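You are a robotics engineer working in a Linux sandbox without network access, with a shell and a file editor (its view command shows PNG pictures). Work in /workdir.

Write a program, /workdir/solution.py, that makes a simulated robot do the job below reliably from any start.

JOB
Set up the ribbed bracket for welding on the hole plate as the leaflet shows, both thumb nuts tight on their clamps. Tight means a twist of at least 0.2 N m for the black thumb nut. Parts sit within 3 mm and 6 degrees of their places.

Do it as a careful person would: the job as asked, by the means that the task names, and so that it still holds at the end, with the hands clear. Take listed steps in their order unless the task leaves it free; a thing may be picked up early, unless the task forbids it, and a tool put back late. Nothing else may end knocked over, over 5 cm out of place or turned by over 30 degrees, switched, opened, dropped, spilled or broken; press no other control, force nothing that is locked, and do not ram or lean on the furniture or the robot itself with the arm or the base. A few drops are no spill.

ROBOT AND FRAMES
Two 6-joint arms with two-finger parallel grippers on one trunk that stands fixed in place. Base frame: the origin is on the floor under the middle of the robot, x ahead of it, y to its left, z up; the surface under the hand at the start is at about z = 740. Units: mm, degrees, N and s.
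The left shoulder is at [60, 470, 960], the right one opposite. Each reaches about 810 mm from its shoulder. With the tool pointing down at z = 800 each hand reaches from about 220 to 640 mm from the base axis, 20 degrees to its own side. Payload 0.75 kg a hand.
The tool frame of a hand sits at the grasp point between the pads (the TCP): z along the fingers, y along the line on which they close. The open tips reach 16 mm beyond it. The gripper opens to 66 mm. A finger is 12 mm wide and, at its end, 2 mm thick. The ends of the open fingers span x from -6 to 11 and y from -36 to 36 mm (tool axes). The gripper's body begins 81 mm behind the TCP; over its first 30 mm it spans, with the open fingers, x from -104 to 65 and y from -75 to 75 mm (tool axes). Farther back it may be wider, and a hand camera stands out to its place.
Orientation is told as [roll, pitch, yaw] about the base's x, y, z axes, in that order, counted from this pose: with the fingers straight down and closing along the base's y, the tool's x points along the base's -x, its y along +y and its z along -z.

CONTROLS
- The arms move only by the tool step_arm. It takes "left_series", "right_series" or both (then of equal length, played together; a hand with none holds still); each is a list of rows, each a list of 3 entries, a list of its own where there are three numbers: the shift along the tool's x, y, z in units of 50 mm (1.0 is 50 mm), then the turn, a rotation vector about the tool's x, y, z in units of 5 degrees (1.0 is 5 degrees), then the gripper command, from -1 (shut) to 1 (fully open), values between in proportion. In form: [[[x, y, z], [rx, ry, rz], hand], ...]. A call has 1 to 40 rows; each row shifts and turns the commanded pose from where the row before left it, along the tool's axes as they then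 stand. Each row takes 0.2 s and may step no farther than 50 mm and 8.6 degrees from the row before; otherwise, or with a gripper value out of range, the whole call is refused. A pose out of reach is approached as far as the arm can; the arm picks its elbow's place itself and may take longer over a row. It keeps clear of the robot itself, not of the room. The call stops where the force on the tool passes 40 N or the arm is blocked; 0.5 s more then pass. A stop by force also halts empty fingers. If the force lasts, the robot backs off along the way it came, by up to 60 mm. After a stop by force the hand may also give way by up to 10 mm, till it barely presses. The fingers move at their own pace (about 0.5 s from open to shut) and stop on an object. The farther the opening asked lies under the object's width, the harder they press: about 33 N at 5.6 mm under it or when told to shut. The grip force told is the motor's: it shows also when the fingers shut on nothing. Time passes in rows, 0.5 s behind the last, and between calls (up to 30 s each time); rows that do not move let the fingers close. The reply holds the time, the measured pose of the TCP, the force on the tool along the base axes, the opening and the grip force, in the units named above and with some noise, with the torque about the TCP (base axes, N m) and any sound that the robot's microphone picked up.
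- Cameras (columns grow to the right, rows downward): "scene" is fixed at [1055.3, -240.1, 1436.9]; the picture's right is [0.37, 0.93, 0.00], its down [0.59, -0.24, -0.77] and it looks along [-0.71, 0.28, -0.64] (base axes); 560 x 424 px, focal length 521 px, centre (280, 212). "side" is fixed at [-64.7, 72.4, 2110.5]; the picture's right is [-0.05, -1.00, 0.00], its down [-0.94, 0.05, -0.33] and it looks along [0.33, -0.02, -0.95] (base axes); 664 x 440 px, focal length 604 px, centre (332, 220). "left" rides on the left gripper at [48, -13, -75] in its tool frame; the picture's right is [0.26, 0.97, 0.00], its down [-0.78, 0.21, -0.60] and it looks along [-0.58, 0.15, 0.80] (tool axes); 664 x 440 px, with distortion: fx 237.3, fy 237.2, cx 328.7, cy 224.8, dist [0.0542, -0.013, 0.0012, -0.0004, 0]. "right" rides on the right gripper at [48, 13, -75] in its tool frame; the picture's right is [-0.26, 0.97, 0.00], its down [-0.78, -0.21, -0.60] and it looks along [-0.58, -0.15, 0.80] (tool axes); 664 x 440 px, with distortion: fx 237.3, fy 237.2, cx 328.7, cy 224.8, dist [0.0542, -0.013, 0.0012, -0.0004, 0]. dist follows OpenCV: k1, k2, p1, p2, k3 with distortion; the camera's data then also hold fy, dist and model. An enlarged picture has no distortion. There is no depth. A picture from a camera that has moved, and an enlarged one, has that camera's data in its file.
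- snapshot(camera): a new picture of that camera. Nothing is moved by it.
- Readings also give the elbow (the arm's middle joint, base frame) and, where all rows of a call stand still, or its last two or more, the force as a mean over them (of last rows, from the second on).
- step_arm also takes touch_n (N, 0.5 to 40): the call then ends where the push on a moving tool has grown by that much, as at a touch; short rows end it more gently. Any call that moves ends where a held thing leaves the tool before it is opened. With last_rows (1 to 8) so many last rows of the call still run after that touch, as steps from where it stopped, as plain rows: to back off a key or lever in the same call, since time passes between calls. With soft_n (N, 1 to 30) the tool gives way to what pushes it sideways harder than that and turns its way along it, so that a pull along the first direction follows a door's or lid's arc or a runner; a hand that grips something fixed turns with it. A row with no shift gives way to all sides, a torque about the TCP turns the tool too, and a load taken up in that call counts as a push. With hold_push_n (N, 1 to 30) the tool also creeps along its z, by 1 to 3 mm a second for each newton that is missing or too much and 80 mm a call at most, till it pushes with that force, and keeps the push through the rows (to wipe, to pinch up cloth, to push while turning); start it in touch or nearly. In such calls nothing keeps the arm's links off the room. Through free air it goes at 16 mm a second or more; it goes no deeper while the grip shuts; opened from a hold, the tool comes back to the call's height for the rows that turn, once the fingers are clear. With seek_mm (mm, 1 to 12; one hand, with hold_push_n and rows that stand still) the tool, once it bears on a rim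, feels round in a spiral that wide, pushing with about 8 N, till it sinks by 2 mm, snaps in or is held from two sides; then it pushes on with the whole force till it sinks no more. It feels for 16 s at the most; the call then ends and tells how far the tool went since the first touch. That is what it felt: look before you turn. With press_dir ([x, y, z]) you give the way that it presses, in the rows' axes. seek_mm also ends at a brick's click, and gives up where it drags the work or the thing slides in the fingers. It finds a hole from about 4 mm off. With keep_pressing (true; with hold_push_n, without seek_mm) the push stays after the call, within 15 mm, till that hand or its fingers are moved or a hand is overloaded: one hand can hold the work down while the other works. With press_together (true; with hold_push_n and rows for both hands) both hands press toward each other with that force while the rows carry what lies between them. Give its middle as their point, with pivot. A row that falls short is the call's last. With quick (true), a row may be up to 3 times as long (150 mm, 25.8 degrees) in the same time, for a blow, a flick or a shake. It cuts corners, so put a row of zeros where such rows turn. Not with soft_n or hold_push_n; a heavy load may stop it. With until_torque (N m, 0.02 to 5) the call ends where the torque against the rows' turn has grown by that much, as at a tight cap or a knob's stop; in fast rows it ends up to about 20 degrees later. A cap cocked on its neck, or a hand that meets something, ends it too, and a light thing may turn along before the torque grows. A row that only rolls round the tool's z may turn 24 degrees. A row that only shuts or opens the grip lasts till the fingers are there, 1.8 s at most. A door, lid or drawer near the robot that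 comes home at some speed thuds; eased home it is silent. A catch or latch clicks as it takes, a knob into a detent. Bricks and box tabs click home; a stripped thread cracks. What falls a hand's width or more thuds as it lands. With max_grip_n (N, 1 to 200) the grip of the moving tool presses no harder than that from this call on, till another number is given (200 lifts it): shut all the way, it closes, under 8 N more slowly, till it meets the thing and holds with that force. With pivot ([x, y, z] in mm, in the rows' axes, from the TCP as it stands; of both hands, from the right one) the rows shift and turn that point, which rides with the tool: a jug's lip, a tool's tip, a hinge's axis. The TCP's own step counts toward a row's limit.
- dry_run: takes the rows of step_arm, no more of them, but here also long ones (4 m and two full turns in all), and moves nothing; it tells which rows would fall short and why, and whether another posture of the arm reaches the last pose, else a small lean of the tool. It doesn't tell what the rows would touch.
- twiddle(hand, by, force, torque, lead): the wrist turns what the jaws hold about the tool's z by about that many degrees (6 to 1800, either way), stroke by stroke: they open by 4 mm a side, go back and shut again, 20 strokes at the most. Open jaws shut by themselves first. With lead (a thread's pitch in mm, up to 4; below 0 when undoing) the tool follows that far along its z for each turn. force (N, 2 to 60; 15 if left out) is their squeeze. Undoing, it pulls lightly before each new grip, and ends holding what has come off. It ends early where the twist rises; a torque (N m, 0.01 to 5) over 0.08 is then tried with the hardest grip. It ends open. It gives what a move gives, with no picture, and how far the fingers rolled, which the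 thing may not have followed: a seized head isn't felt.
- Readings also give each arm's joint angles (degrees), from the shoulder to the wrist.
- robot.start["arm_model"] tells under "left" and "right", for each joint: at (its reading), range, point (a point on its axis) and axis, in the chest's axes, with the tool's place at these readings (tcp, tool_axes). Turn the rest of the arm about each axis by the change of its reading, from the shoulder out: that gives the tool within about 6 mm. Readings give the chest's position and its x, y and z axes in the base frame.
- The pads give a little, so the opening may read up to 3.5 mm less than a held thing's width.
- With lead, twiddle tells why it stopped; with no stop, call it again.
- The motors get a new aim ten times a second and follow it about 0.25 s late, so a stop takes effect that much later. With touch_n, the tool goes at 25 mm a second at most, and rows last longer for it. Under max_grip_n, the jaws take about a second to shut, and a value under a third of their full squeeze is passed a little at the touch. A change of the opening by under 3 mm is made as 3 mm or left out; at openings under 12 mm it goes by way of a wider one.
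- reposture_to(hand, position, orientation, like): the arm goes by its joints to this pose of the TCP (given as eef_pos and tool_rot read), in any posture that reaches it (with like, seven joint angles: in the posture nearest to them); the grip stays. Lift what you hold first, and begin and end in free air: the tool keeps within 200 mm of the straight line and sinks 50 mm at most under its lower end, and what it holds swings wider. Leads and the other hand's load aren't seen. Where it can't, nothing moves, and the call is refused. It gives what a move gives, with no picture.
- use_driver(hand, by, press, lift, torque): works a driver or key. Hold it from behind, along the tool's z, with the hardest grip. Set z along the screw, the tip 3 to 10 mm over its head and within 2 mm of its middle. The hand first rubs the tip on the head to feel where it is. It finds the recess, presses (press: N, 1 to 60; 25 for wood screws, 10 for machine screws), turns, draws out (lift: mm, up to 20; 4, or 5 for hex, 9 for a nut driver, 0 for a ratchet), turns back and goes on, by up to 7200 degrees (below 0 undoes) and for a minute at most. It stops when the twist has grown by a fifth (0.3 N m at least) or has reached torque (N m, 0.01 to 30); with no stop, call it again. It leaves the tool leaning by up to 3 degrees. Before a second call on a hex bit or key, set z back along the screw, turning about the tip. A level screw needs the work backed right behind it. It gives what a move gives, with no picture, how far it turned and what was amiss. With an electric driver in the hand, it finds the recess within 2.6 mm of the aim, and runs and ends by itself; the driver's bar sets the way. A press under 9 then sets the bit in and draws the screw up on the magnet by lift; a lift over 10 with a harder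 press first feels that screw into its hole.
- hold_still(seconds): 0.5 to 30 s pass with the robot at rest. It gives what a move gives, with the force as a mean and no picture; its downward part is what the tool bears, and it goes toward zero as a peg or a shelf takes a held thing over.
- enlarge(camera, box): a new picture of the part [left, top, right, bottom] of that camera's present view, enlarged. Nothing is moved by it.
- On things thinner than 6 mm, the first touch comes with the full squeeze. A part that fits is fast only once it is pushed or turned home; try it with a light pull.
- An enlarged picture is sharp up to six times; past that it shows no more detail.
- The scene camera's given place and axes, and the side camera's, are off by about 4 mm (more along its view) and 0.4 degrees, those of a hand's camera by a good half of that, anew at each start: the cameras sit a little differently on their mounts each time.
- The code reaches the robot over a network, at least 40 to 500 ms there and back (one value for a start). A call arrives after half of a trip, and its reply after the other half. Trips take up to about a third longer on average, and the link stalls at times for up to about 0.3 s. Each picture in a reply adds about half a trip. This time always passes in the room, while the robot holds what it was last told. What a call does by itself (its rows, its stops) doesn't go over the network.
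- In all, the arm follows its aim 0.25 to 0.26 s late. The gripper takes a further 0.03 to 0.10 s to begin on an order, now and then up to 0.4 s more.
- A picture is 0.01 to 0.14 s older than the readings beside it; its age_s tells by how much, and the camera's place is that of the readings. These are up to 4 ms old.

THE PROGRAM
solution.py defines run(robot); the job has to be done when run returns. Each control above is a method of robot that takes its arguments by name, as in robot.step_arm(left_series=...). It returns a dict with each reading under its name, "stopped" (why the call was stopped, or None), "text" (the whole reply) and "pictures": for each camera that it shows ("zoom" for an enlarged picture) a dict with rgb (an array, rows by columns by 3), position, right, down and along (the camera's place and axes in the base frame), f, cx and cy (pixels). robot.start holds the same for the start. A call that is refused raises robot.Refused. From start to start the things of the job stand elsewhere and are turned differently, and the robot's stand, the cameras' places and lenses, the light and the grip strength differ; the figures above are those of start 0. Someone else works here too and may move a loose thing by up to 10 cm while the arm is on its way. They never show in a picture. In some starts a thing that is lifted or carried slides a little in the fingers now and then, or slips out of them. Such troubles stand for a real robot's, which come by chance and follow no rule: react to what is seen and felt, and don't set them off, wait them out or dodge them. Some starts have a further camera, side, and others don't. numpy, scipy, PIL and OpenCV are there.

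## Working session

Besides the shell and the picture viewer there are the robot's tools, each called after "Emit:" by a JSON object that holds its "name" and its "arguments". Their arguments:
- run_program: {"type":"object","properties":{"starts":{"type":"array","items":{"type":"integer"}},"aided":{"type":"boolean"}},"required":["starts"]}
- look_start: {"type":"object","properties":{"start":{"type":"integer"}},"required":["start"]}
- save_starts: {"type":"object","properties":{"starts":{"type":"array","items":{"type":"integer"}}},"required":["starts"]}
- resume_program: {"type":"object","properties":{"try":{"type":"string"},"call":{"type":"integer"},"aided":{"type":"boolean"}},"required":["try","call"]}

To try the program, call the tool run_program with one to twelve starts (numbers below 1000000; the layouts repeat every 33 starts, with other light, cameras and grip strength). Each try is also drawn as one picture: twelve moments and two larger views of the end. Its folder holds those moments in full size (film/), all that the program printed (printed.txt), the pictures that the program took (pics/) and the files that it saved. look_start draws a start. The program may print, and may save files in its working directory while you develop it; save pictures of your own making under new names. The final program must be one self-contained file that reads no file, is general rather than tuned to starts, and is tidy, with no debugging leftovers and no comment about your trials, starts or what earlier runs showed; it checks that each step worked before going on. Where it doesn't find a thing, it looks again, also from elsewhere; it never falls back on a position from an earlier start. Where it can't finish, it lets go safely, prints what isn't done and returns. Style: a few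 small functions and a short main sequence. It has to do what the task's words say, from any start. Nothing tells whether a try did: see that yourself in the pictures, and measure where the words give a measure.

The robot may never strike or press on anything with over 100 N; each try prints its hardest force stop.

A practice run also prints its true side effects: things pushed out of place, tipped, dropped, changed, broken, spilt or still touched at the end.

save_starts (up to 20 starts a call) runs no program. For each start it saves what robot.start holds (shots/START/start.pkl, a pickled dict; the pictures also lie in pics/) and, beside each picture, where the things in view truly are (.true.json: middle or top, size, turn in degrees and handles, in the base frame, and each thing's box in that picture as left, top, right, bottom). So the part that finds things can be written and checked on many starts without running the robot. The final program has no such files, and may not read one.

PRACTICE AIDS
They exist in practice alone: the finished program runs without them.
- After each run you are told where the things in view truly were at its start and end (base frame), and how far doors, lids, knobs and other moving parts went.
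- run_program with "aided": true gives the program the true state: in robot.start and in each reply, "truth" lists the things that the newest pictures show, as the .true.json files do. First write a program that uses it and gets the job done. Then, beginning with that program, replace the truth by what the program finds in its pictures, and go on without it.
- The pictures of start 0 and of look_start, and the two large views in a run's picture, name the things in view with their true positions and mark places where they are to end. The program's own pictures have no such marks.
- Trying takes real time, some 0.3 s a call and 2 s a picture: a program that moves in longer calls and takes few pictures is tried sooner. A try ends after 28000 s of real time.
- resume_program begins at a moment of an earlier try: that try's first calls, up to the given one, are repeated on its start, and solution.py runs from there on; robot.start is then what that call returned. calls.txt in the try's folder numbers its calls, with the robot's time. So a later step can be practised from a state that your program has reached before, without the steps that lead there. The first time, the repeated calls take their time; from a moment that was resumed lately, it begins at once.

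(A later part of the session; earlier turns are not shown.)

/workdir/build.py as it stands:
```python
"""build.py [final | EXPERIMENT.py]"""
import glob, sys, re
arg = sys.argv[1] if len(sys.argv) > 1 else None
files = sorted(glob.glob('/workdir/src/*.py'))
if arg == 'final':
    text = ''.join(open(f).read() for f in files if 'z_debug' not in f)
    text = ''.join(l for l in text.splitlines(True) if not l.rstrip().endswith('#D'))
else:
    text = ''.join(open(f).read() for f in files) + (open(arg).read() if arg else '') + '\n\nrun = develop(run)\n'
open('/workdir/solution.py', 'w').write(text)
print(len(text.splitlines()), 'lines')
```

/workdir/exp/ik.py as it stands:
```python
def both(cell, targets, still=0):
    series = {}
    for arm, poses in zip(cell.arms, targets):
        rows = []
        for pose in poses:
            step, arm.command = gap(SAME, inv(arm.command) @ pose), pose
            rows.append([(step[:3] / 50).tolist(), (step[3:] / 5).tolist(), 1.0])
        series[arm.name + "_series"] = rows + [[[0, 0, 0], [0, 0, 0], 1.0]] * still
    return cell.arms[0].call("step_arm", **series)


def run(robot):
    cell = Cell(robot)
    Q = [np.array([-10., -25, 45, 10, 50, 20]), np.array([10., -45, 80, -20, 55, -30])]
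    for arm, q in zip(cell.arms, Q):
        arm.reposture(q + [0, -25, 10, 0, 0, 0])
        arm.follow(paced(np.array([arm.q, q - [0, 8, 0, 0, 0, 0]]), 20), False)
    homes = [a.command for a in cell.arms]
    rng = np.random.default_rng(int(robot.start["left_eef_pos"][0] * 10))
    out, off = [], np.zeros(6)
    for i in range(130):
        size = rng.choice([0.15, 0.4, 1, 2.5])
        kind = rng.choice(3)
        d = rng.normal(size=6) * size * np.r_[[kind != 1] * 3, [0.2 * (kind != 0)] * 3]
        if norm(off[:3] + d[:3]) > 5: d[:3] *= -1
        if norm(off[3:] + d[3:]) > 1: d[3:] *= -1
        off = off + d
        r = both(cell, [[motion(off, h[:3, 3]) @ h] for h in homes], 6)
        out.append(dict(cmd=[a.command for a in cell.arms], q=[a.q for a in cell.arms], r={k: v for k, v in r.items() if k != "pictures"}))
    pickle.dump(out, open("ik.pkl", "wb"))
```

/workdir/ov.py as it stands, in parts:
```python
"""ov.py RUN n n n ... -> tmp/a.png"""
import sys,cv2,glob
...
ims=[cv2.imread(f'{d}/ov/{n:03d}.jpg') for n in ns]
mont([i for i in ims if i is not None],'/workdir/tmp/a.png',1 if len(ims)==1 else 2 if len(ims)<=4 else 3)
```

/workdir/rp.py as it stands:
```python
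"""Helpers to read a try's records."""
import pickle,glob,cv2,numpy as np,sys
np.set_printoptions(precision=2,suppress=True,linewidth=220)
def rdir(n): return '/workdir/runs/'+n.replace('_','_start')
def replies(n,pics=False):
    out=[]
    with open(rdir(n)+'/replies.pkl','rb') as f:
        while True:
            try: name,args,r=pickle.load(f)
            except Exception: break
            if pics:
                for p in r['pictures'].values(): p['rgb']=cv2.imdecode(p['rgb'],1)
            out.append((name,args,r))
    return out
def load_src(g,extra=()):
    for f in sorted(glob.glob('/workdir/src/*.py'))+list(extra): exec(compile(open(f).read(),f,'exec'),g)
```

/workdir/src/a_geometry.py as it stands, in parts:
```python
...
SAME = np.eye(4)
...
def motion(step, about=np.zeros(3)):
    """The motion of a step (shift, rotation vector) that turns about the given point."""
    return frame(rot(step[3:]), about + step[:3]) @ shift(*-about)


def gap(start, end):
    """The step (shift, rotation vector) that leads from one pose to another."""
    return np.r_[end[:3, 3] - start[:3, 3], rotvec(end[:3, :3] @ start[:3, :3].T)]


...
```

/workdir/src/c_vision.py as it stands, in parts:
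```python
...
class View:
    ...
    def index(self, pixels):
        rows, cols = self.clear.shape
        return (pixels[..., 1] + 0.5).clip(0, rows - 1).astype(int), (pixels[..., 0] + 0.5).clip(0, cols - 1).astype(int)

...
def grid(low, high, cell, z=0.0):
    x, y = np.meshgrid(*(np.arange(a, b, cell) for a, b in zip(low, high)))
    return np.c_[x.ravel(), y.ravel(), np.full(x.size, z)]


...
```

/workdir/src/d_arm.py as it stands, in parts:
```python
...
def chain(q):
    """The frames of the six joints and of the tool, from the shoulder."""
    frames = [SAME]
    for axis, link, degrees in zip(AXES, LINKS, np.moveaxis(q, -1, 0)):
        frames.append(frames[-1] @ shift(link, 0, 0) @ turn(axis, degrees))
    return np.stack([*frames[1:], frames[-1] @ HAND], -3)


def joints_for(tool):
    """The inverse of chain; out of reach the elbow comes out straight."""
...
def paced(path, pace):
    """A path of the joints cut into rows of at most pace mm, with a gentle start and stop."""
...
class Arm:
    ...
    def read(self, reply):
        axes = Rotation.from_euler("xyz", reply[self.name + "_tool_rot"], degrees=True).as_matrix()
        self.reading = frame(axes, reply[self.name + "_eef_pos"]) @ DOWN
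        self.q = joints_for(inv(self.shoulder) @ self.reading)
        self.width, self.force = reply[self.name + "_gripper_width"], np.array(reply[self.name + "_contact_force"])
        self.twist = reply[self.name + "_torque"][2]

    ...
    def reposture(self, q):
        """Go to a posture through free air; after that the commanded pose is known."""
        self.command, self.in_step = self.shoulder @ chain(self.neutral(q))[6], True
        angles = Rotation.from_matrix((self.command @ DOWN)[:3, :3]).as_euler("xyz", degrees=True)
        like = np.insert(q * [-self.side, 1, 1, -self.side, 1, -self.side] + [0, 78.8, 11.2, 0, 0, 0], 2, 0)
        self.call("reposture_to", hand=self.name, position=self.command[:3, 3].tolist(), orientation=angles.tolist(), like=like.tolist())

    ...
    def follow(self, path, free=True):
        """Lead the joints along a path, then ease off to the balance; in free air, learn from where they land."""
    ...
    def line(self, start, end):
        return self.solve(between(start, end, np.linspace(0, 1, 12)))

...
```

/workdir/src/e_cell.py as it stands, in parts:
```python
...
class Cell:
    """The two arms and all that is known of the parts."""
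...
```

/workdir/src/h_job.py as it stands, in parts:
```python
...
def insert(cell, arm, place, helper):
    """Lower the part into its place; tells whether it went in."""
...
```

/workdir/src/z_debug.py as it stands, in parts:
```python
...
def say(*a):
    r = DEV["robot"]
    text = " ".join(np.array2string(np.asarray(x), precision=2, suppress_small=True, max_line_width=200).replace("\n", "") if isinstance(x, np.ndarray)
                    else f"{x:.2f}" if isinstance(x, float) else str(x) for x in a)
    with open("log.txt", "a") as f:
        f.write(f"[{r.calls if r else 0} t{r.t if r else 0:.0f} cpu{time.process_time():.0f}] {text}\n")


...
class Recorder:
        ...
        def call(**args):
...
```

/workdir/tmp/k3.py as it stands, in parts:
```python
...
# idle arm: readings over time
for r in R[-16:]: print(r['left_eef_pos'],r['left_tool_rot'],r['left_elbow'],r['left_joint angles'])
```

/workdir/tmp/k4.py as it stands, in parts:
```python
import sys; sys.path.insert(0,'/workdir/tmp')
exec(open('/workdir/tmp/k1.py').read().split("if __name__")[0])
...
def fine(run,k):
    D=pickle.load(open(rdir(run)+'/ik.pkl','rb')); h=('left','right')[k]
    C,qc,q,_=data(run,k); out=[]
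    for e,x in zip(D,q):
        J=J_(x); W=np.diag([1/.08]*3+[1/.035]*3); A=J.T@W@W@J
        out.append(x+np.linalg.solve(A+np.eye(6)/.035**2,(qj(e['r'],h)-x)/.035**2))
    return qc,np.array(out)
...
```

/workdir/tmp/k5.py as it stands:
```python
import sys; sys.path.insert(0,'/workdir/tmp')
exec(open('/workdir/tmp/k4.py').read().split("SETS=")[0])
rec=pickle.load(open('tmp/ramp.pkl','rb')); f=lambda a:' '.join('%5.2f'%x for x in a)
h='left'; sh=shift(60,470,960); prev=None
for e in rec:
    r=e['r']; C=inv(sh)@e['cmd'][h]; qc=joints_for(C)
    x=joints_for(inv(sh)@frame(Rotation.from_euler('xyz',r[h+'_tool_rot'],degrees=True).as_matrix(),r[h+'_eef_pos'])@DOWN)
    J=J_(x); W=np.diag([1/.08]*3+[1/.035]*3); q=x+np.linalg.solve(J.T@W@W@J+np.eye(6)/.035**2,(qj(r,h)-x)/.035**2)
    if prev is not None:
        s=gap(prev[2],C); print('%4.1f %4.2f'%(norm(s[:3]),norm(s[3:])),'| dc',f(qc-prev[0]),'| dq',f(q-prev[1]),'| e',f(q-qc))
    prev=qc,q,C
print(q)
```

```bash
cd /workdir && export OMP_NUM_THREADS=1; python3 tmp/k5.py | cut -c1-170 | head -120
```

```text
 0.4 0.05 | dc  0.05 -0.00  0.00  0.00  0.00 -0.00 | dq  0.02 -0.00  0.05 -0.01 -0.03  0.02 | e -0.21  0.28  0.37  0.20 -0.19 -0.14
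 0.4 0.05 | dc  0.05  0.00  0.00 -0.00  0.00 -0.00 | dq  0.08 -0.00  0.05 -0.06  0.00  0.11 | e -0.18  0.27  0.42  0.14 -0.19 -0.03
 0.4 0.05 | dc  0.05  0.00  0.00  0.00  0.00  0.00 | dq  0.08  0.03 -0.00 -0.02 -0.01  0.10 | e -0.15  0.31  0.42  0.12 -0.20  0.07
 0.4 0.05 | dc  0.05  0.00  0.00 -0.00  0.00  0.00 | dq -0.01  0.01  0.01 -0.00 -0.01 -0.00 | e -0.21  0.32  0.43  0.12 -0.21  0.07
 0.4 0.05 | dc  0.05  0.00  0.00  0.00 -0.00 -0.00 | dq  0.01  0.02  0.00  0.01  0.01 -0.04 | e -0.25  0.34  0.43  0.13 -0.20  0.03
 0.4 0.05 | dc  0.05  0.00  0.00  0.00  0.00  0.00 | dq  0.07  0.00  0.02 -0.00 -0.01  0.14 | e -0.22  0.35  0.45  0.12 -0.20  0.16
 0.4 0.05 | dc  0.05  0.00 -0.00  0.00  0.00 -0.00 | dq  0.00  0.03 -0.01  0.27  0.19 -0.54 | e -0.27  0.37  0.45  0.40 -0.01 -0.38
 0.4 0.05 | dc  0.05  0.00  0.00 -0.00 -0.00 -0.00 | dq  0.00  0.02 -0.03  0.00  0.03 -0.00 | e -0.32  0.39  0.41  0.40  0.02 -0.38
 0.4 0.05 | dc  0.05  0.00 -0.00  0.00  0.00 -0.00 | dq  0.05  0.01 -0.00  0.02 -0.00  0.02 | e -0.32  0.40  0.41  0.41  0.02 -0.36
 0.4 0.05 | dc  0.05 -0.00  0.00 -0.00 -0.00  0.00 | dq  0.01  0.01 -0.01  0.00 -0.00  0.00 | e -0.36  0.41  0.40  0.42  0.01 -0.36
 0.4 0.05 | dc  0.05  0.00 -0.00  0.00  0.00 -0.00 | dq  0.12  0.02 -0.01 -0.02  0.11  0.02 | e -0.29  0.42  0.39  0.40  0.12 -0.34
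 0.4 0.05 | dc  0.05  0.00 -0.00 -0.00 -0.00  0.00 | dq  0.06  0.01  0.00  0.02 -0.03  0.07 | e -0.28  0.43  0.39  0.42  0.10 -0.27
 0.4 0.05 | dc  0.05 -0.00  0.00  0.00  0.00 -0.00 | dq  0.13 -0.06  0.05 -0.21  0.04 -0.00 | e -0.20  0.37  0.44  0.21  0.13 -0.27
 0.4 0.05 | dc  0.05  0.00  0.00 -0.00 -0.00  0.00 | dq  0.08  0.02  0.01 -0.09  0.01  0.02 | e -0.18  0.39  0.45  0.12  0.14 -0.25
 0.4 0.05 | dc  0.05  0.00 -0.00  0.00  0.00 -0.00 | dq  0.06  0.05 -0.04 -0.03 -0.02  0.09 | e -0.17  0.44  0.41  0.09  0.13 -0.16
 0.4 0.05 | dc  0.05  0.00  0.00  0.00 -0.00 -0.00 | dq  0.07  0.02 -0.01 -0.02  0.01  0.09 | e -0.14  0.46  0.40  0.07  0.14 -0.07
 0.4 0.05 | dc  0.05  0.00 -0.00  0.00  0.00  0.00 | dq -0.00  0.01  0.00 -0.00 -0.01  0.00 | e -0.19  0.47  0.40  0.07  0.13 -0.07
 0.4 0.05 | dc  0.05 -0.00  0.00 -0.00 -0.00  0.00 | dq  0.05  0.01  0.01 -0.07 -0.00  0.10 | e -0.19  0.48  0.41  0.00  0.13  0.04
 0.4 0.05 | dc  0.05 -0.00  0.00 -0.00 -0.00  0.00 | dq  0.07 -0.00  0.00  0.01  0.01  0.03 | e -0.17  0.48  0.41  0.01  0.13  0.06
 0.4 0.05 | dc  0.05  0.00 -0.00  0.00  0.00  0.00 | dq  0.05  0.00  0.02 -0.02 -0.04  0.08 | e -0.18  0.48  0.44 -0.01  0.10  0.14
 0.4 0.05 | dc  0.05 -0.00  0.00 -0.00 -0.00  0.00 | dq  0.06  0.00  0.05  0.28 -0.01 -0.41 | e -0.16  0.48  0.48  0.28  0.09 -0.27
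 0.4 0.05 | dc  0.05  0.00 -0.00  0.00  0.00 -0.00 | dq -0.01  0.01 -0.00  0.02  0.00  0.04 | e -0.22  0.49  0.48  0.29  0.09 -0.23
 0.4 0.05 | dc  0.05 -0.00  0.00 -0.00 -0.00  0.00 | dq  0.01  0.01  0.01  0.00 -0.00  0.00 | e -0.26  0.50  0.49  0.30  0.09 -0.23
 0.4 0.05 | dc  0.05  0.00  0.00 -0.00  0.00  0.00 | dq  0.10  0.02 -0.03  0.03 -0.04 -0.01 | e -0.21  0.52  0.46  0.32  0.05 -0.24
 0.4 0.05 | dc  0.05  0.00 -0.00  0.00  0.00 -0.00 | dq  0.02  0.01  0.01 -0.02  0.02  0.02 | e -0.24  0.52  0.46  0.30  0.07 -0.22
 0.4 0.05 | dc  0.05 -0.00  0.00 -0.00 -0.00  0.00 | dq  0.01  0.01  0.01  0.00 -0.00  0.00 | e -0.28  0.53  0.47  0.30  0.07 -0.21
 0.4 0.05 | dc  0.05  0.00  0.00 -0.00  0.00  0.00 | dq  0.03 -0.00  0.00  0.01  0.01  0.06 | e -0.30  0.53  0.47  0.32  0.08 -0.15
 0.4 0.05 | dc  0.05  0.00 -0.00  0.00  0.00 -0.00 | dq  0.29  0.03  0.01 -0.32  0.00  0.07 | e -0.06  0.56  0.48 -0.01  0.08 -0.08
 0.4 0.05 | dc  0.05  0.00  0.00 -0.00  0.00  0.00 | dq  0.01 -0.00  0.02 -0.01  0.00  0.01 | e -0.10  0.56  0.50 -0.02  0.09 -0.07
 0.4 0.05 | dc -0.05  0.00  0.00  0.00  0.00 -0.00 | dq  0.00  0.00  0.00  0.00  0.00  0.00 | e -0.05  0.56  0.50 -0.02  0.09 -0.07
 0.4 0.05 | dc -0.05 -0.00  0.00 -0.00 -0.00  0.00 | dq  0.01 -0.01  0.04 -0.00 -0.03  0.01 | e  0.01  0.55  0.54 -0.02  0.06 -0.06
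 0.4 0.05 | dc -0.05  0.00  0.00  0.00  0.00  0.00 | dq -0.01 -0.00  0.04 -0.00 -0.06 -0.00 | e  0.05  0.55  0.58 -0.02 -0.00 -0.06
 0.4 0.05 | dc -0.05  0.00 -0.00  0.00  0.00 -0.00 | dq  0.00 -0.00  0.02  0.00  0.00  0.00 | e  0.10  0.54  0.60 -0.02 -0.00 -0.06
 0.4 0.05 | dc -0.05 -0.00  0.00 -0.00 -0.00  0.00 | dq -0.01  0.00  0.01 -0.00 -0.00 -0.00 | e  0.15  0.55  0.61 -0.02 -0.00 -0.06
 0.4 0.05 | dc -0.05  0.00  0.00  0.00  0.00 -0.00 | dq  0.02 -0.04  0.02  0.02  0.01 -0.09 | e  0.22  0.51  0.63  0.00  0.01 -0.16
 0.4 0.05 | dc -0.05  0.00 -0.00  0.00  0.00 -0.00 | dq -0.00 -0.01  0.01 -0.00  0.00 -0.00 | e  0.27  0.51  0.64 -0.00  0.01 -0.16
 0.4 0.05 | dc -0.05 -0.00  0.00 -0.00 -0.00  0.00 | dq -0.20  0.02 -0.04  0.11  0.18  0.00 | e  0.12  0.53  0.60  0.11  0.19 -0.15
 0.4 0.05 | dc -0.05  0.00 -0.00  0.00  0.00 -0.00 | dq -0.01 -0.00 -0.00  0.05  0.00 -0.03 | e  0.16  0.53  0.59  0.17  0.19 -0.18
 0.4 0.05 | dc -0.05 -0.00  0.00 -0.00 -0.00  0.00 | dq -0.14 -0.01  0.00  0.05 -0.01  0.01 | e  0.07  0.52  0.60  0.21  0.18 -0.17
 0.4 0.05 | dc -0.05  0.00 -0.00  0.00  0.00  0.00 | dq  0.00 -0.01 -0.00  0.00  0.01 -0.00 | e  0.12  0.50  0.59  0.21  0.18 -0.17
 0.4 0.05 | dc -0.05  0.00 -0.00  0.00  0.00  0.00 | dq -0.01  0.00 -0.01 -0.00 -0.00 -0.00 | e  0.16  0.51  0.59  0.21  0.18 -0.17
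 0.4 0.05 | dc -0.05 -0.00  0.00  0.00 -0.00 -0.00 | dq -0.14  0.02 -0.00  0.05  0.01 -0.19 | e  0.07  0.53  0.59  0.26  0.19 -0.36
 0.4 0.05 | dc -0.05  0.00  0.00  0.00  0.00  0.00 | dq -0.00  0.03 -0.07  0.00  0.04 -0.00 | e  0.12  0.56  0.52  0.26  0.22 -0.36
 0.4 0.05 | dc -0.05  0.00  0.00 -0.00 -0.00  0.00 | dq -0.17  0.01  0.01  0.03 -0.02 -0.19 | e -0.00  0.57  0.53  0.30  0.21 -0.55
 0.4 0.05 | dc -0.05  0.00 -0.00  0.00  0.00 -0.00 | dq -0.01  0.01 -0.02  0.01  0.00  0.04 | e  0.04  0.58  0.50  0.31  0.21 -0.52
 0.4 0.05 | dc -0.05  0.00 -0.00 -0.00 -0.00  0.00 | dq  0.01 -0.01 -0.00 -0.50 -0.29  0.87 | e  0.09  0.57  0.50 -0.19 -0.08  0.36
 0.4 0.05 | dc -0.05 -0.00  0.00  0.00  0.00 -0.00 | dq -0.01  0.00  0.01 -0.00 -0.00 -0.00 | e  0.14  0.58  0.51 -0.19 -0.09  0.36
 0.4 0.05 | dc -0.05  0.00  0.00 -0.00 -0.00  0.00 | dq -0.13 -0.02  0.05  0.27 -0.03 -0.31 | e  0.06  0.56  0.56  0.08 -0.11  0.05
 0.4 0.05 | dc -0.05  0.00 -0.00  0.00  0.00 -0.00 | dq -0.01 -0.00  0.00  0.01 -0.00 -0.01 | e  0.10  0.56  0.56  0.10 -0.12  0.04
 0.4 0.05 | dc -0.05 -0.00  0.00 -0.00 -0.00  0.00 | dq -0.01  0.00  0.01 -0.00 -0.00 -0.00 | e  0.15  0.56  0.57  0.09 -0.12  0.04
 0.4 0.05 | dc -0.05  0.00 -0.00  0.00  0.00  0.00 | dq -0.17 -0.00 -0.02  0.12  0.02 -0.28 | e  0.02  0.56  0.54  0.21 -0.10 -0.24
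 0.4 0.05 | dc -0.05  0.00  0.00 -0.00 -0.00  0.00 | dq  0.00  0.00  0.00  0.00  0.00  0.00 | e  0.07  0.56  0.54  0.21 -0.10 -0.24
 0.4 0.05 | dc -0.05  0.00  0.00 -0.00  0.00 -0.00 | dq -0.01  0.00 -0.01 -0.00 -0.00 -0.00 | e  0.11  0.56  0.54  0.21 -0.10 -0.24
 0.4 0.05 | dc -0.05  0.00  0.00 -0.00  0.00  0.00 | dq -0.15  0.03 -0.02  0.10  0.01 -0.21 | e  0.02  0.59  0.52  0.31 -0.09 -0.45
 0.4 0.05 | dc -0.05  0.00  0.00  0.00  0.00 -0.00 | dq  0.01 -0.00 -0.01  0.00  0.00  0.00 | e  0.07  0.58  0.51  0.31 -0.09 -0.45
 0.4 0.05 | dc -0.05 -0.00  0.00  0.00  0.00 -0.00 | dq  0.01  0.01 -0.02 -0.38  0.07  0.59 | e  0.14  0.60  0.48 -0.08 -0.02  0.14
 0.4 0.05 | dc -0.05  0.00  0.00  0.00  0.00  0.00 | dq -0.01  0.00 -0.01 -0.00 -0.00 -0.00 | e  0.18  0.60  0.48 -0.08 -0.02  0.14
 0.4 0.05 | dc -0.05  0.00  0.00 -0.00  0.00  0.00 | dq  0.01 -0.01 -0.01 -0.03  0.03  0.01 | e  0.23  0.60  0.47 -0.11  0.00  0.15
 0.4 0.05 | dc -0.05  0.00 -0.00  0.00  0.00  0.00 | dq -0.05  0.01 -0.01  0.00  0.00  0.02 | e  0.23  0.60  0.46 -0.10  0.01  0.17
13.3 1.50 | dc  1.50  0.00  0.00  0.00 -0.00 -0.00 | dq  1.23 -0.00 -0.01  0.33  0.02 -0.30 | e -0.03  0.60  0.45  0.22  0.02 -0.13
13.3 1.50 | dc -1.50  0.00  0.00 -0.00  0.00  0.00 | dq -1.25 -0.00 -0.02 -0.33  0.19  0.49 | e  0.22  0.60  0.43 -0.11  0.22  0.36
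13.3 1.50 | dc  1.50  0.00  0.00  0.00 -0.00 -0.00 | dq  1.27  0.08 -0.20  0.44  0.25 -0.48 | e -0.01  0.68  0.23  0.33  0.47 -0.12
13.3 1.50 | dc -1.50  0.00  0.00 -0.00  0.00  0.00 | dq -1.33 -0.02 -0.03 -0.13 -0.07  0.08 | e  0.16  0.66  0.21  0.20  0.39 -0.04
13.3 1.50 | dc  1.50  0.00  0.00  0.00 -0.00 -0.00 | dq  1.51 -0.00 -0.02 -0.26  0.03  0.30 | e  0.17  0.66  0.18 -0.06  0.42  0.25
13.3 1.50 | dc -1.50  0.00  0.00 -0.00  0.00  0.00 | dq -1.61  0.01 -0.01  0.33 -0.22 -0.42 | e  0.05  0.66  0.17  0.27  0.21 -0.17
13.3 1.50 | dc  1.50  0.00  0.00  0.00 -0.00 -0.00 | dq  1.58  0.06 -0.01 -0.39 -0.05  0.53 | e  0.13  0.72  0.17 -0.11  0.16  0.36
13.3 1.50 | dc -1.50  0.00  0.00 -0.00  0.00  0.00 | dq -1.65 -0.02  0.03  0.31  0.03 -0.44 | e -0.02  0.69  0.20  0.20  0.19 -0.08
13.3 1.50 | dc  1.50  0.00  0.00  0.00 -0.00 -0.00 | dq  1.64  0.00  0.00 -0.13 -0.00  0.12 | e  0.12  0.70  0.20  0.06  0.18  0.04
13.3 1.50 | dc -1.50  0.00  0.00 -0.00  0.00  0.00 | dq -1.50  0.02 -0.00  0.03 -0.04 -0.01 | e  0.12  0.72  0.20  0.10  0.14  0.03
13.3 1.50 | dc  1.50  0.00  0.00  0.00 -0.00 -0.00 | dq  1.43 -0.00 -0.01 -0.00  0.07  0.01 | e  0.05  0.71  0.19  0.09  0.21  0.05
13.3 1.50 | dc -1.50  0.00  0.00 -0.00  0.00  0.00 | dq -1.47 -0.01  0.00  0.02  0.00 -0.09 | e  0.08  0.70  0.20  0.11  0.21 -0.05
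 1.8 0.20 | dc  0.20  0.00  0.00  0.00 -0.00 -0.00 | dq -0.00 -0.00  0.02  0.02 -0.01  0.09 | e -0.12  0.69  0.22  0.13  0.20  0.05
 1.8 0.20 | dc -0.20  0.00 -0.00 -0.00  0.00  0.00 | dq -0.01  0.00  0.03 -0.01 -0.02 -0.05 | e  0.07  0.70  0.26  0.13  0.18 -0.00
 1.8 0.20 | dc  0.20  0.00  0.00  0.00 -0.00 -0.00 | dq  0.02 -0.00  0.01 -0.02  0.00  0.07 | e -0.11  0.69  0.27  0.10  0.18  0.06
 1.8 0.20 | dc -0.20  0.00 -0.00 -0.00  0.00  0.00 | dq -0.01  0.01 -0.00  0.03 -0.01 -0.06 | e  0.08  0.70  0.26  0.13  0.18 -0.00
 1.8 0.20 | dc  0.20  0.00  0.00  0.00 -0.00 -0.00 | dq  0.01  0.00  0.00 -0.03 -0.00  0.06 | e -0.12  0.70  0.27  0.10  0.18  0.06
 1.8 0.20 | dc -0.20  0.00 -0.00 -0.00  0.00  0.00 | dq -0.00  0.03 -0.03  0.02  0.03 -0.01 | e  0.08  0.73  0.24  0.12  0.21  0.06
 1.8 0.20 | dc  0.20  0.00  0.00  0.00 -0.00 -0.00 | dq  0.00  0.02 -0.03  0.00  0.03 -0.00 | e -0.12  0.75  0.21  0.12  0.24  0.05
 1.8 0.20 | dc -0.20  0.00 -0.00 -0.00  0.00  0.00 | dq  0.00  0.00  0.00  0.00  0.00  0.00 | e  0.08  0.75  0.21  0.12  0.24  0.05
 1.8 0.20 | dc  0.20  0.00  0.00  0.00 -0.00 -0.00 | dq  0.09  0.05 -0.04  0.03 -0.03  0.13 | e -0.03  0.80  0.16  0.15  0.20  0.18
 1.8 0.20 | dc -0.20  0.00 -0.00 -0.00  0.00  0.00 | dq  0.01 -0.00  0.00 -0.02 -0.01 -0.04 | e  0.18  0.80  0.17  0.14  0.19  0.14
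 1.8 0.20 | dc  0.20  0.00  0.00  0.00 -0.00 -0.00 | dq -0.01  0.02 -0.01 -0.00 -0.01 -0.00 | e -0.03  0.81  0.16  0.13  0.19  0.14
 1.8 0.20 | dc -0.20  0.00 -0.00 -0.00  0.00  0.00 | dq  0.00  0.00  0.00  0.00  0.00  0.00 | e  0.17  0.81  0.16  0.13  0.19  0.14
[-32.48 -51.16  82.83 -13.4   42.38  36.17]
```

```bash
cd /workdir && cat > exp/ik2.py <<'EOF'


def both(cell, targets, still=0):
    series = {}
    for arm, poses in zip(cell.arms, targets):
        rows = []
        for pose in poses:
            step, arm.command = gap(SAME, inv(arm.command) @ pose), pose
            rows.append([(step[:3] / 50).tolist(), (step[3:] / 5).tolist(), 1.0])
        series[arm.name + "_series"] = rows + [[[0, 0, 0], [0, 0, 0], 1.0]] * still
    return cell.arms[0].call("step_arm", **series)


def run(robot):
    cell = Cell(robot)
    role = [0, 33, 66, 99].index(int(os.getcwd().split("start")[-1])) if "start" in os.getcwd() else int(robot.start["left_eef_pos"][0] * 10) % 4
    say("role", role, os.getcwd())
    Q = [np.array([-25., -50, 80, 0, 60, 20]), np.array([15., -50, 80, 0, 60, -30])]
    for arm, q in zip(cell.arms, Q):
        arm.reposture(q + [0, -10, 10, 0, 0, 0])
        arm.follow(paced(np.array([arm.q, q]), 20), False)
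    homes = [a.command for a in cell.arms]
    qh = [joints_for(inv(a.shoulder) @ a.command) for a in cell.arms]
    J = lambda k, j, s: (lambda x: cell.arms[k].shoulder @ chain(qh[k] + np.eye(6)[j] * s * x)[6])
    T = lambda k, j, s: (lambda x: motion(np.eye(6)[j] * s * x, homes[k][:3, 3]) @ homes[k])
    pats = [[J(0, 5, .06), T(1, 1, .2)], [J(0, 3, .06), T(1, 0, .2)], [J(0, 4, .06), T(1, 3, .06)], [J(0, 0, .04), T(1, 5, .06)]][role]
    out = []
    xs = list(range(1, 31)) + list(range(29, -1, -1)) + [30, 0] * 8 + [60, 0] * 4 + [0] * 4
    for x in xs:
        r = both(cell, [[p(x)] for p in pats], 3)
        out.append(dict(x=x, cmd=[a.command for a in cell.arms], q=[a.q for a in cell.arms], r={k: v for k, v in r.items() if k != "pictures"}))
    pickle.dump(out, open("ik.pkl", "wb"))
EOF
python3 build.py exp/ik2.py; sed -n 1,12p runs/020_start0/log.txt; cat runs/020_start0/printed.txt | head
```

```text
1737 lines
[134 t292 cpu2] end
```

Emit:
{"name": "run_program", "arguments": {"starts": [0,33,66,99], "aided": true}}

```text
start 0: the program ran to its end; ended at 147 s after 92 calls; force stops 0; side effects: none; picture: runs/021_start0/film.png
truly, at the start (base frame, mm): copper backing plate middle [326.0, -276.0, 752.0], turned -93.0 degrees; bracket foot plate middle [429.0, -237.0, 752.0], turned -91.0 degrees; bracket top plate middle [527.0, -256.0, 753.0], turned -91.0 degrees; bracket web middle [420.0, 360.0, 775.0], turned -90.0 degrees; bracket rib middle [498.0, 426.0, 770.0], turned 0.0 degrees; bracket rib middle [498.0, 382.0, 770.0], turned 0.0 degrees; bracket rib middle [498.0, 338.0, 770.0], turned 0.0 degrees; bracket rib middle [498.0, 294.0, 770.0], turned 0.0 degrees; locating pin middle [228.0, 166.0, 766.0], turned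 -54.0 degrees; weld boss middle [338.0, 347.0, 750.0], turned -36.0 degrees; strap clamp middle [233.0, 288.0, 747.0], turned -76.0 degrees; locating pin middle [301.0, 48.0, 766.0], turned 130.0 degrees; weld boss middle [558.0, 50.0, 750.0], turned 126.0 degrees; strap clamp middle [270.0, 5.0, 747.0], turned 172.0 degrees; black thumb nut middle [363.0, 268.0, 748.0], turned -171.0 degrees; black thumb nut middle [298.0, -61.0, 748.0], turned -66.0 degrees
truly, at the end (base frame, mm): copper backing plate middle [326.0, -276.0, 752.0], turned -93.0 degrees; bracket foot plate middle [429.0, -237.0, 752.0], turned -91.0 degrees; bracket top plate middle [527.0, -256.0, 753.0], turned -91.0 degrees; bracket web middle [420.0, 360.0, 775.0], turned -90.0 degrees; bracket rib middle [498.0, 426.0, 770.0], turned 0.0 degrees; bracket rib middle [498.0, 382.0, 770.0], turned 0.0 degrees; bracket rib middle [498.0, 338.0, 770.0], turned 0.0 degrees; bracket rib middle [498.0, 294.0, 770.0], turned 0.0 degrees; locating pin middle [228.0, 166.0, 766.0], turned -54.0 degrees; weld boss middle [338.0, 347.0, 750.0], turned -36.0 degrees; strap clamp middle [233.0, 288.0, 747.0], turned -76.0 degrees; locating pin middle [301.0, 48.0, 766.0], turned 130.0 degrees; weld boss middle [558.0, 50.0, 750.0], turned 126.0 degrees; strap clamp middle [270.0, 5.0, 747.0], turned 172.0 degrees; black thumb nut middle [363.0, 268.0, 748.0], turned -171.0 degrees; black thumb nut middle [298.0, -61.0, 748.0], turned -66.0 degrees

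start 33: the program ran to its end; ended at 136 s after 92 calls; force stops 0; side effects: none; picture: runs/021_start33/film.png
truly, at the start (base frame, mm): copper backing plate middle [325.0, -277.0, 752.0], turned -93.0 degrees; bracket foot plate middle [429.0, -237.0, 752.0], turned -91.0 degrees; bracket top plate middle [527.0, -256.0, 753.0], turned -91.0 degrees; bracket web middle [420.0, 360.0, 775.0], turned -90.0 degrees; bracket rib middle [498.0, 426.0, 770.0], turned 0.0 degrees; bracket rib middle [498.0, 382.0, 770.0], turned 0.0 degrees; bracket rib middle [498.0, 338.0, 770.0], turned 0.0 degrees; bracket rib middle [498.0, 294.0, 770.0], turned 0.0 degrees; locating pin middle [228.0, 166.0, 766.0], turned -54.0 degrees; weld boss middle [338.0, 347.0, 750.0], turned -36.0 degrees; strap clamp middle [233.0, 288.0, 747.0], turned -76.0 degrees; locating pin middle [301.0, 48.0, 766.0], turned 130.0 degrees; weld boss middle [558.0, 49.0, 750.0], turned 126.0 degrees; strap clamp middle [270.0, 5.0, 747.0], turned 172.0 degrees; black thumb nut middle [363.0, 268.0, 748.0], turned -171.0 degrees; black thumb nut middle [298.0, -61.0, 748.0], turned -66.0 degrees
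truly, at the end (base frame, mm): copper backing plate middle [325.0, -277.0, 752.0], turned -93.0 degrees; bracket foot plate middle [429.0, -237.0, 752.0], turned -91.0 degrees; bracket top plate middle [527.0, -256.0, 753.0], turned -91.0 degrees; bracket web middle [420.0, 360.0, 775.0], turned -90.0 degrees; bracket rib middle [498.0, 426.0, 770.0], turned 0.0 degrees; bracket rib middle [498.0, 382.0, 770.0], turned 0.0 degrees; bracket rib middle [498.0, 338.0, 770.0], turned 0.0 degrees; bracket rib middle [498.0, 294.0, 770.0], turned 0.0 degrees; locating pin middle [228.0, 166.0, 766.0], turned -54.0 degrees; weld boss middle [338.0, 347.0, 750.0], turned -36.0 degrees; strap clamp middle [233.0, 288.0, 747.0], turned -76.0 degrees; locating pin middle [301.0, 48.0, 766.0], turned 130.0 degrees; weld boss middle [558.0, 49.0, 750.0], turned 126.0 degrees; strap clamp middle [270.0, 5.0, 747.0], turned 172.0 degrees; black thumb nut middle [363.0, 268.0, 748.0], turned -171.0 degrees; black thumb nut middle [298.0, -61.0, 748.0], turned -66.0 degrees

start 66: the program ran to its end; ended at 128 s after 92 calls; force stops 0; side effects: none; picture: runs/021_start66/film.png
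truly, at the start (base frame, mm): copper backing plate middle [325.0, -277.0, 752.0], turned -93.0 degrees; bracket foot plate middle [429.0, -237.0, 752.0], turned -91.0 degrees; bracket top plate middle [527.0, -256.0, 753.0], turned -91.0 degrees; bracket web middle [420.0, 360.0, 775.0], turned -90.0 degrees; bracket rib middle [498.0, 426.0, 770.0], turned 0.0 degrees; bracket rib middle [498.0, 382.0, 770.0], turned 0.0 degrees; bracket rib middle [498.0, 338.0, 770.0], turned 0.0 degrees; bracket rib middle [498.0, 294.0, 770.0], turned 0.0 degrees; locating pin middle [228.0, 166.0, 766.0], turned -54.0 degrees; weld boss middle [338.0, 347.0, 750.0], turned -36.0 degrees; strap clamp middle [233.0, 288.0, 747.0], turned -76.0 degrees; locating pin middle [301.0, 48.0, 766.0], turned 130.0 degrees; weld boss middle [558.0, 49.0, 750.0], turned 126.0 degrees; strap clamp middle [270.0, 5.0, 747.0], turned 172.0 degrees; black thumb nut middle [363.0, 268.0, 748.0], turned -171.0 degrees; black thumb nut middle [298.0, -61.0, 748.0], turned -66.0 degrees
truly, at the end (base frame, mm): copper backing plate middle [325.0, -277.0, 752.0], turned -93.0 degrees; bracket foot plate middle [429.0, -237.0, 752.0], turned -91.0 degrees; bracket top plate middle [527.0, -256.0, 753.0], turned -91.0 degrees; bracket web middle [420.0, 360.0, 775.0], turned -90.0 degrees; bracket rib middle [498.0, 426.0, 770.0], turned 0.0 degrees; bracket rib middle [498.0, 382.0, 770.0], turned 0.0 degrees; bracket rib middle [498.0, 338.0, 770.0], turned 0.0 degrees; bracket rib middle [498.0, 294.0, 770.0], turned 0.0 degrees; locating pin middle [228.0, 166.0, 766.0], turned -54.0 degrees; weld boss middle [338.0, 347.0, 750.0], turned -36.0 degrees; strap clamp middle [233.0, 288.0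, 747.0], turned -76.0 degrees; locating pin middle [301.0, 48.0, 766.0], turned 130.0 degrees; weld boss middle [558.0, 49.0, 750.0], turned 126.0 degrees; strap clamp middle [270.0, 5.0, 747.0], turned 172.0 degrees; black thumb nut middle [363.0, 268.0, 748.0], turned -171.0 degrees; black thumb nut middle [298.0, -61.0, 748.0], turned -66.0 degrees

start 99: the program ran to its end; ended at 135 s after 92 calls; force stops 0; side effects: none; picture: runs/021_start99/film.png
truly, at the start (base frame, mm): copper backing plate middle [325.0, -277.0, 752.0], turned -93.0 degrees; bracket foot plate middle [429.0, -237.0, 752.0], turned -91.0 degrees; bracket top plate middle [527.0, -256.0, 753.0], turned -91.0 degrees; bracket web middle [420.0, 360.0, 775.0], turned -90.0 degrees; bracket rib middle [498.0, 426.0, 770.0], turned 0.0 degrees; bracket rib middle [498.0, 382.0, 770.0], turned 0.0 degrees; bracket rib middle [498.0, 338.0, 770.0], turned 0.0 degrees; bracket rib middle [498.0, 294.0, 770.0], turned 0.0 degrees; locating pin middle [228.0, 166.0, 766.0], turned -54.0 degrees; weld boss middle [338.0, 347.0, 750.0], turned -36.0 degrees; strap clamp middle [233.0, 288.0, 747.0], turned -76.0 degrees; locating pin middle [301.0, 48.0, 766.0], turned 130.0 degrees; weld boss middle [558.0, 49.0, 750.0], turned 126.0 degrees; strap clamp middle [270.0, 5.0, 747.0], turned 172.0 degrees; black thumb nut middle [363.0, 268.0, 748.0], turned -171.0 degrees; black thumb nut middle [298.0, -61.0, 748.0], turned -66.0 degrees
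truly, at the end (base frame, mm): copper backing plate middle [325.0, -277.0, 752.0], turned -93.0 degrees; bracket foot plate middle [429.0, -237.0, 752.0], turned -91.0 degrees; bracket top plate middle [527.0, -256.0, 753.0], turned -91.0 degrees; bracket web middle [420.0, 360.0, 775.0], turned -90.0 degrees; bracket rib middle [498.0, 426.0, 770.0], turned 0.0 degrees; bracket rib middle [498.0, 382.0, 770.0], turned 0.0 degrees; bracket rib middle [498.0, 338.0, 770.0], turned 0.0 degrees; bracket rib middle [498.0, 294.0, 770.0], turned 0.0 degrees; locating pin middle [228.0, 166.0, 766.0], turned -54.0 degrees; weld boss middle [338.0, 347.0, 750.0], turned -36.0 degrees; strap clamp middle [233.0, 288.0, 747.0], turned -76.0 degrees; locating pin middle [301.0, 48.0, 766.0], turned 130.0 degrees; weld boss middle [558.0, 49.0, 750.0], turned 126.0 degrees; strap clamp middle [270.0, 5.0, 747.0], turned 172.0 degrees; black thumb nut middle [363.0, 268.0, 748.0], turned -171.0 degrees; black thumb nut middle [298.0, -61.0, 748.0], turned -66.0 degrees
```

```bash
cd /workdir && export OMP_NUM_THREADS=1; head -1 runs/021_*/log.txt; cat tmp/k1.py | head -20; cat > tmp/k6.py <<'EOF'
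import sys; sys.path.insert(0,'/workdir/tmp')
exec(open('/workdir/tmp/k4.py').read().split("SETS=")[0])
import matplotlib; matplotlib.use('Agg'); import matplotlib.pyplot as plt
runs=['021_0','021_33','021_66','021_99']
fig,ax=plt.subplots(4,2,figsize=(18,14))
for i,r in enumerate(runs):
    for k in (0,1):
        qc,q=fine(r,k); e=q-qc
        for j in range(6): ax[i,k].plot(e[:,j]-e[:,j].mean()*0,label='q%d'%(j+1))
        d=qc-qc[0]; j=abs(d).max(0).argmax(); ax[i,k].plot(d[:,j]/abs(d[:,j]).max()*.3-1,'k'); ax[i,k].set_title(r+' arm%d '%k+str(d[29].round(2))); ax[i,k].grid()
ax[0,0].legend(); plt.tight_layout(); plt.savefig('tmp/a.png',dpi=80)
EOF
python3 tmp/k6.py
```

```text
==> runs/021_start0/log.txt <==
[0 t0 cpu1] role 0 /workdir/runs/021_start0

==> runs/021_start33/log.txt <==
[0 t0 cpu1] role 1 /workdir/runs/021_start33

==> runs/021_start66/log.txt <==
[0 t0 cpu1] role 2 /workdir/runs/021_start66

==> runs/021_start99/log.txt <==
[0 t0 cpu1] role 3 /workdir/runs/021_start99
import sys; sys.path.insert(0,'/workdir')
from rp import *
load_src(globals())
def jac(q):
    c=chain(q); p=c[6,:3,3]
    return np.array([np.r_[np.cross(f[:3,a],p-f[:3,3])/1000,f[:3,a]] for f,a in zip(c,AXES)]).T
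def data(run,k):
    D=pickle.load(open(rdir(run)+'/ik.pkl','rb')); h=('left','right')[k]; sh=shift(60,470*(1-2*k),960)
    C=np.array([inv(sh)@e['cmd'][k] for e in D]); qc=joints_for(C); q=np.array([e['q'][k] for e in D])
    tau=np.array([jac(x).T@np.r_[e['r'][h+'_contact_force'],e['r'][h+'_torque']] for x,e in zip(q,D)])
    return C,qc,q,tau
if __name__=='__main__':
  for run in ('020_0','020_5'):
    for k in (0,1):
        C,qc,q,tau=data(run,k); print(run,k,q[0].round())
        G=[];res=[]
        for j in range(6):
            A=np.c_[qc[:,j]-q[:,j],np.ones(len(q))]; c=np.linalg.lstsq(A,tau[:,j],rcond=None)[0]
            print('  j',j,'give %.2f'%(-1/c[0]),'std q %.2f'%q[:,j].std(),'std tau %.3f'%tau[:,j].std(),'res deg %.3f'%((tau[:,j]-A@c).std()/abs(c[0])))
        aim=q-tau*GIVE; aim-=(aim-qc).mean(0)Traceback (most recent call last):
  File "/workdir/tmp/k6.py", line 3, in <module>
    import matplotlib; matplotlib.use('Agg'); import matplotlib.pyplot as plt
    ^^^^^^^^^^^^^^^^^
ModuleNotFoundError: No module named 'matplotlib'
```

```bash
cd /workdir && export OMP_NUM_THREADS=1; cat > tmp/plot.py <<'EOF'
import cv2,numpy as np
COL=[(0,0,255),(0,160,0),(255,0,0),(0,160,255),(200,0,200),(160,160,0),(0,0,0),(120,120,120)]
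def panel(Y,title,lim=None,w=800,h=300,names=None):
    Y=np.asarray(Y,float); Y=Y[:,None] if Y.ndim==1 else Y
    lo,hi=lim or (Y.min(),Y.max()); im=np.full((h,w,3),255,np.uint8)
    st=10**np.floor(np.log10((hi-lo)/2)); st*= 2 if (hi-lo)/st>10 else 1
    py=lambda v:(h-5-(v-lo)/(hi-lo)*(h-10))
    for v in np.arange(np.ceil(lo/st)*st,hi,st):
        cv2.line(im,(0,int(py(v))),(w,int(py(v))),(225,225,225)); cv2.putText(im,'%.2g'%(round(v,6)),(0,int(py(v))),0,.35,(0,0,0))
    x=30+np.arange(len(Y))*(w-35)/max(len(Y)-1,1)
    for j in range(Y.shape[1]):
        cv2.polylines(im,[np.int32(np.c_[x,py(Y[:,j])]*16)],False,COL[j%8],1,cv2.LINE_AA,4)
        cv2.putText(im,names[j] if names else str(j+1),(40+45*j,28),0,.45,COL[j%8])
    cv2.putText(im,title,(40,13),0,.45,(0,0,0)); return im
def save(rows,f='/workdir/tmp/a.png'): cv2.imwrite(f,np.vstack([np.hstack(r) for r in rows]))
EOF
cat > tmp/k6.py <<'EOF'
import sys; sys.path.insert(0,'/workdir/tmp')
exec(open('/workdir/tmp/k4.py').read().split("SETS=")[0])
from plot import *
runs=['021_0','021_33','021_66','021_99']; rows=[]
for i,r in enumerate(runs):
    row=[]
    for k in (0,1):
        qc,q=fine(r,k); e=q-qc; e[:,1:3]-=e[:,1:3].mean(0)
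        d=qc-qc[0]; j=abs(d).max(0).argmax()
        row.append(panel(np.c_[e,d[:,j]/abs(d[:,j]).max()*.3-.9],r+' arm%d '%k+str(d[29].round(2)),(-1,1)))
    rows.append(row)
save(rows)
EOF
python3 tmp/k6.py
```

```text
(no output)
```

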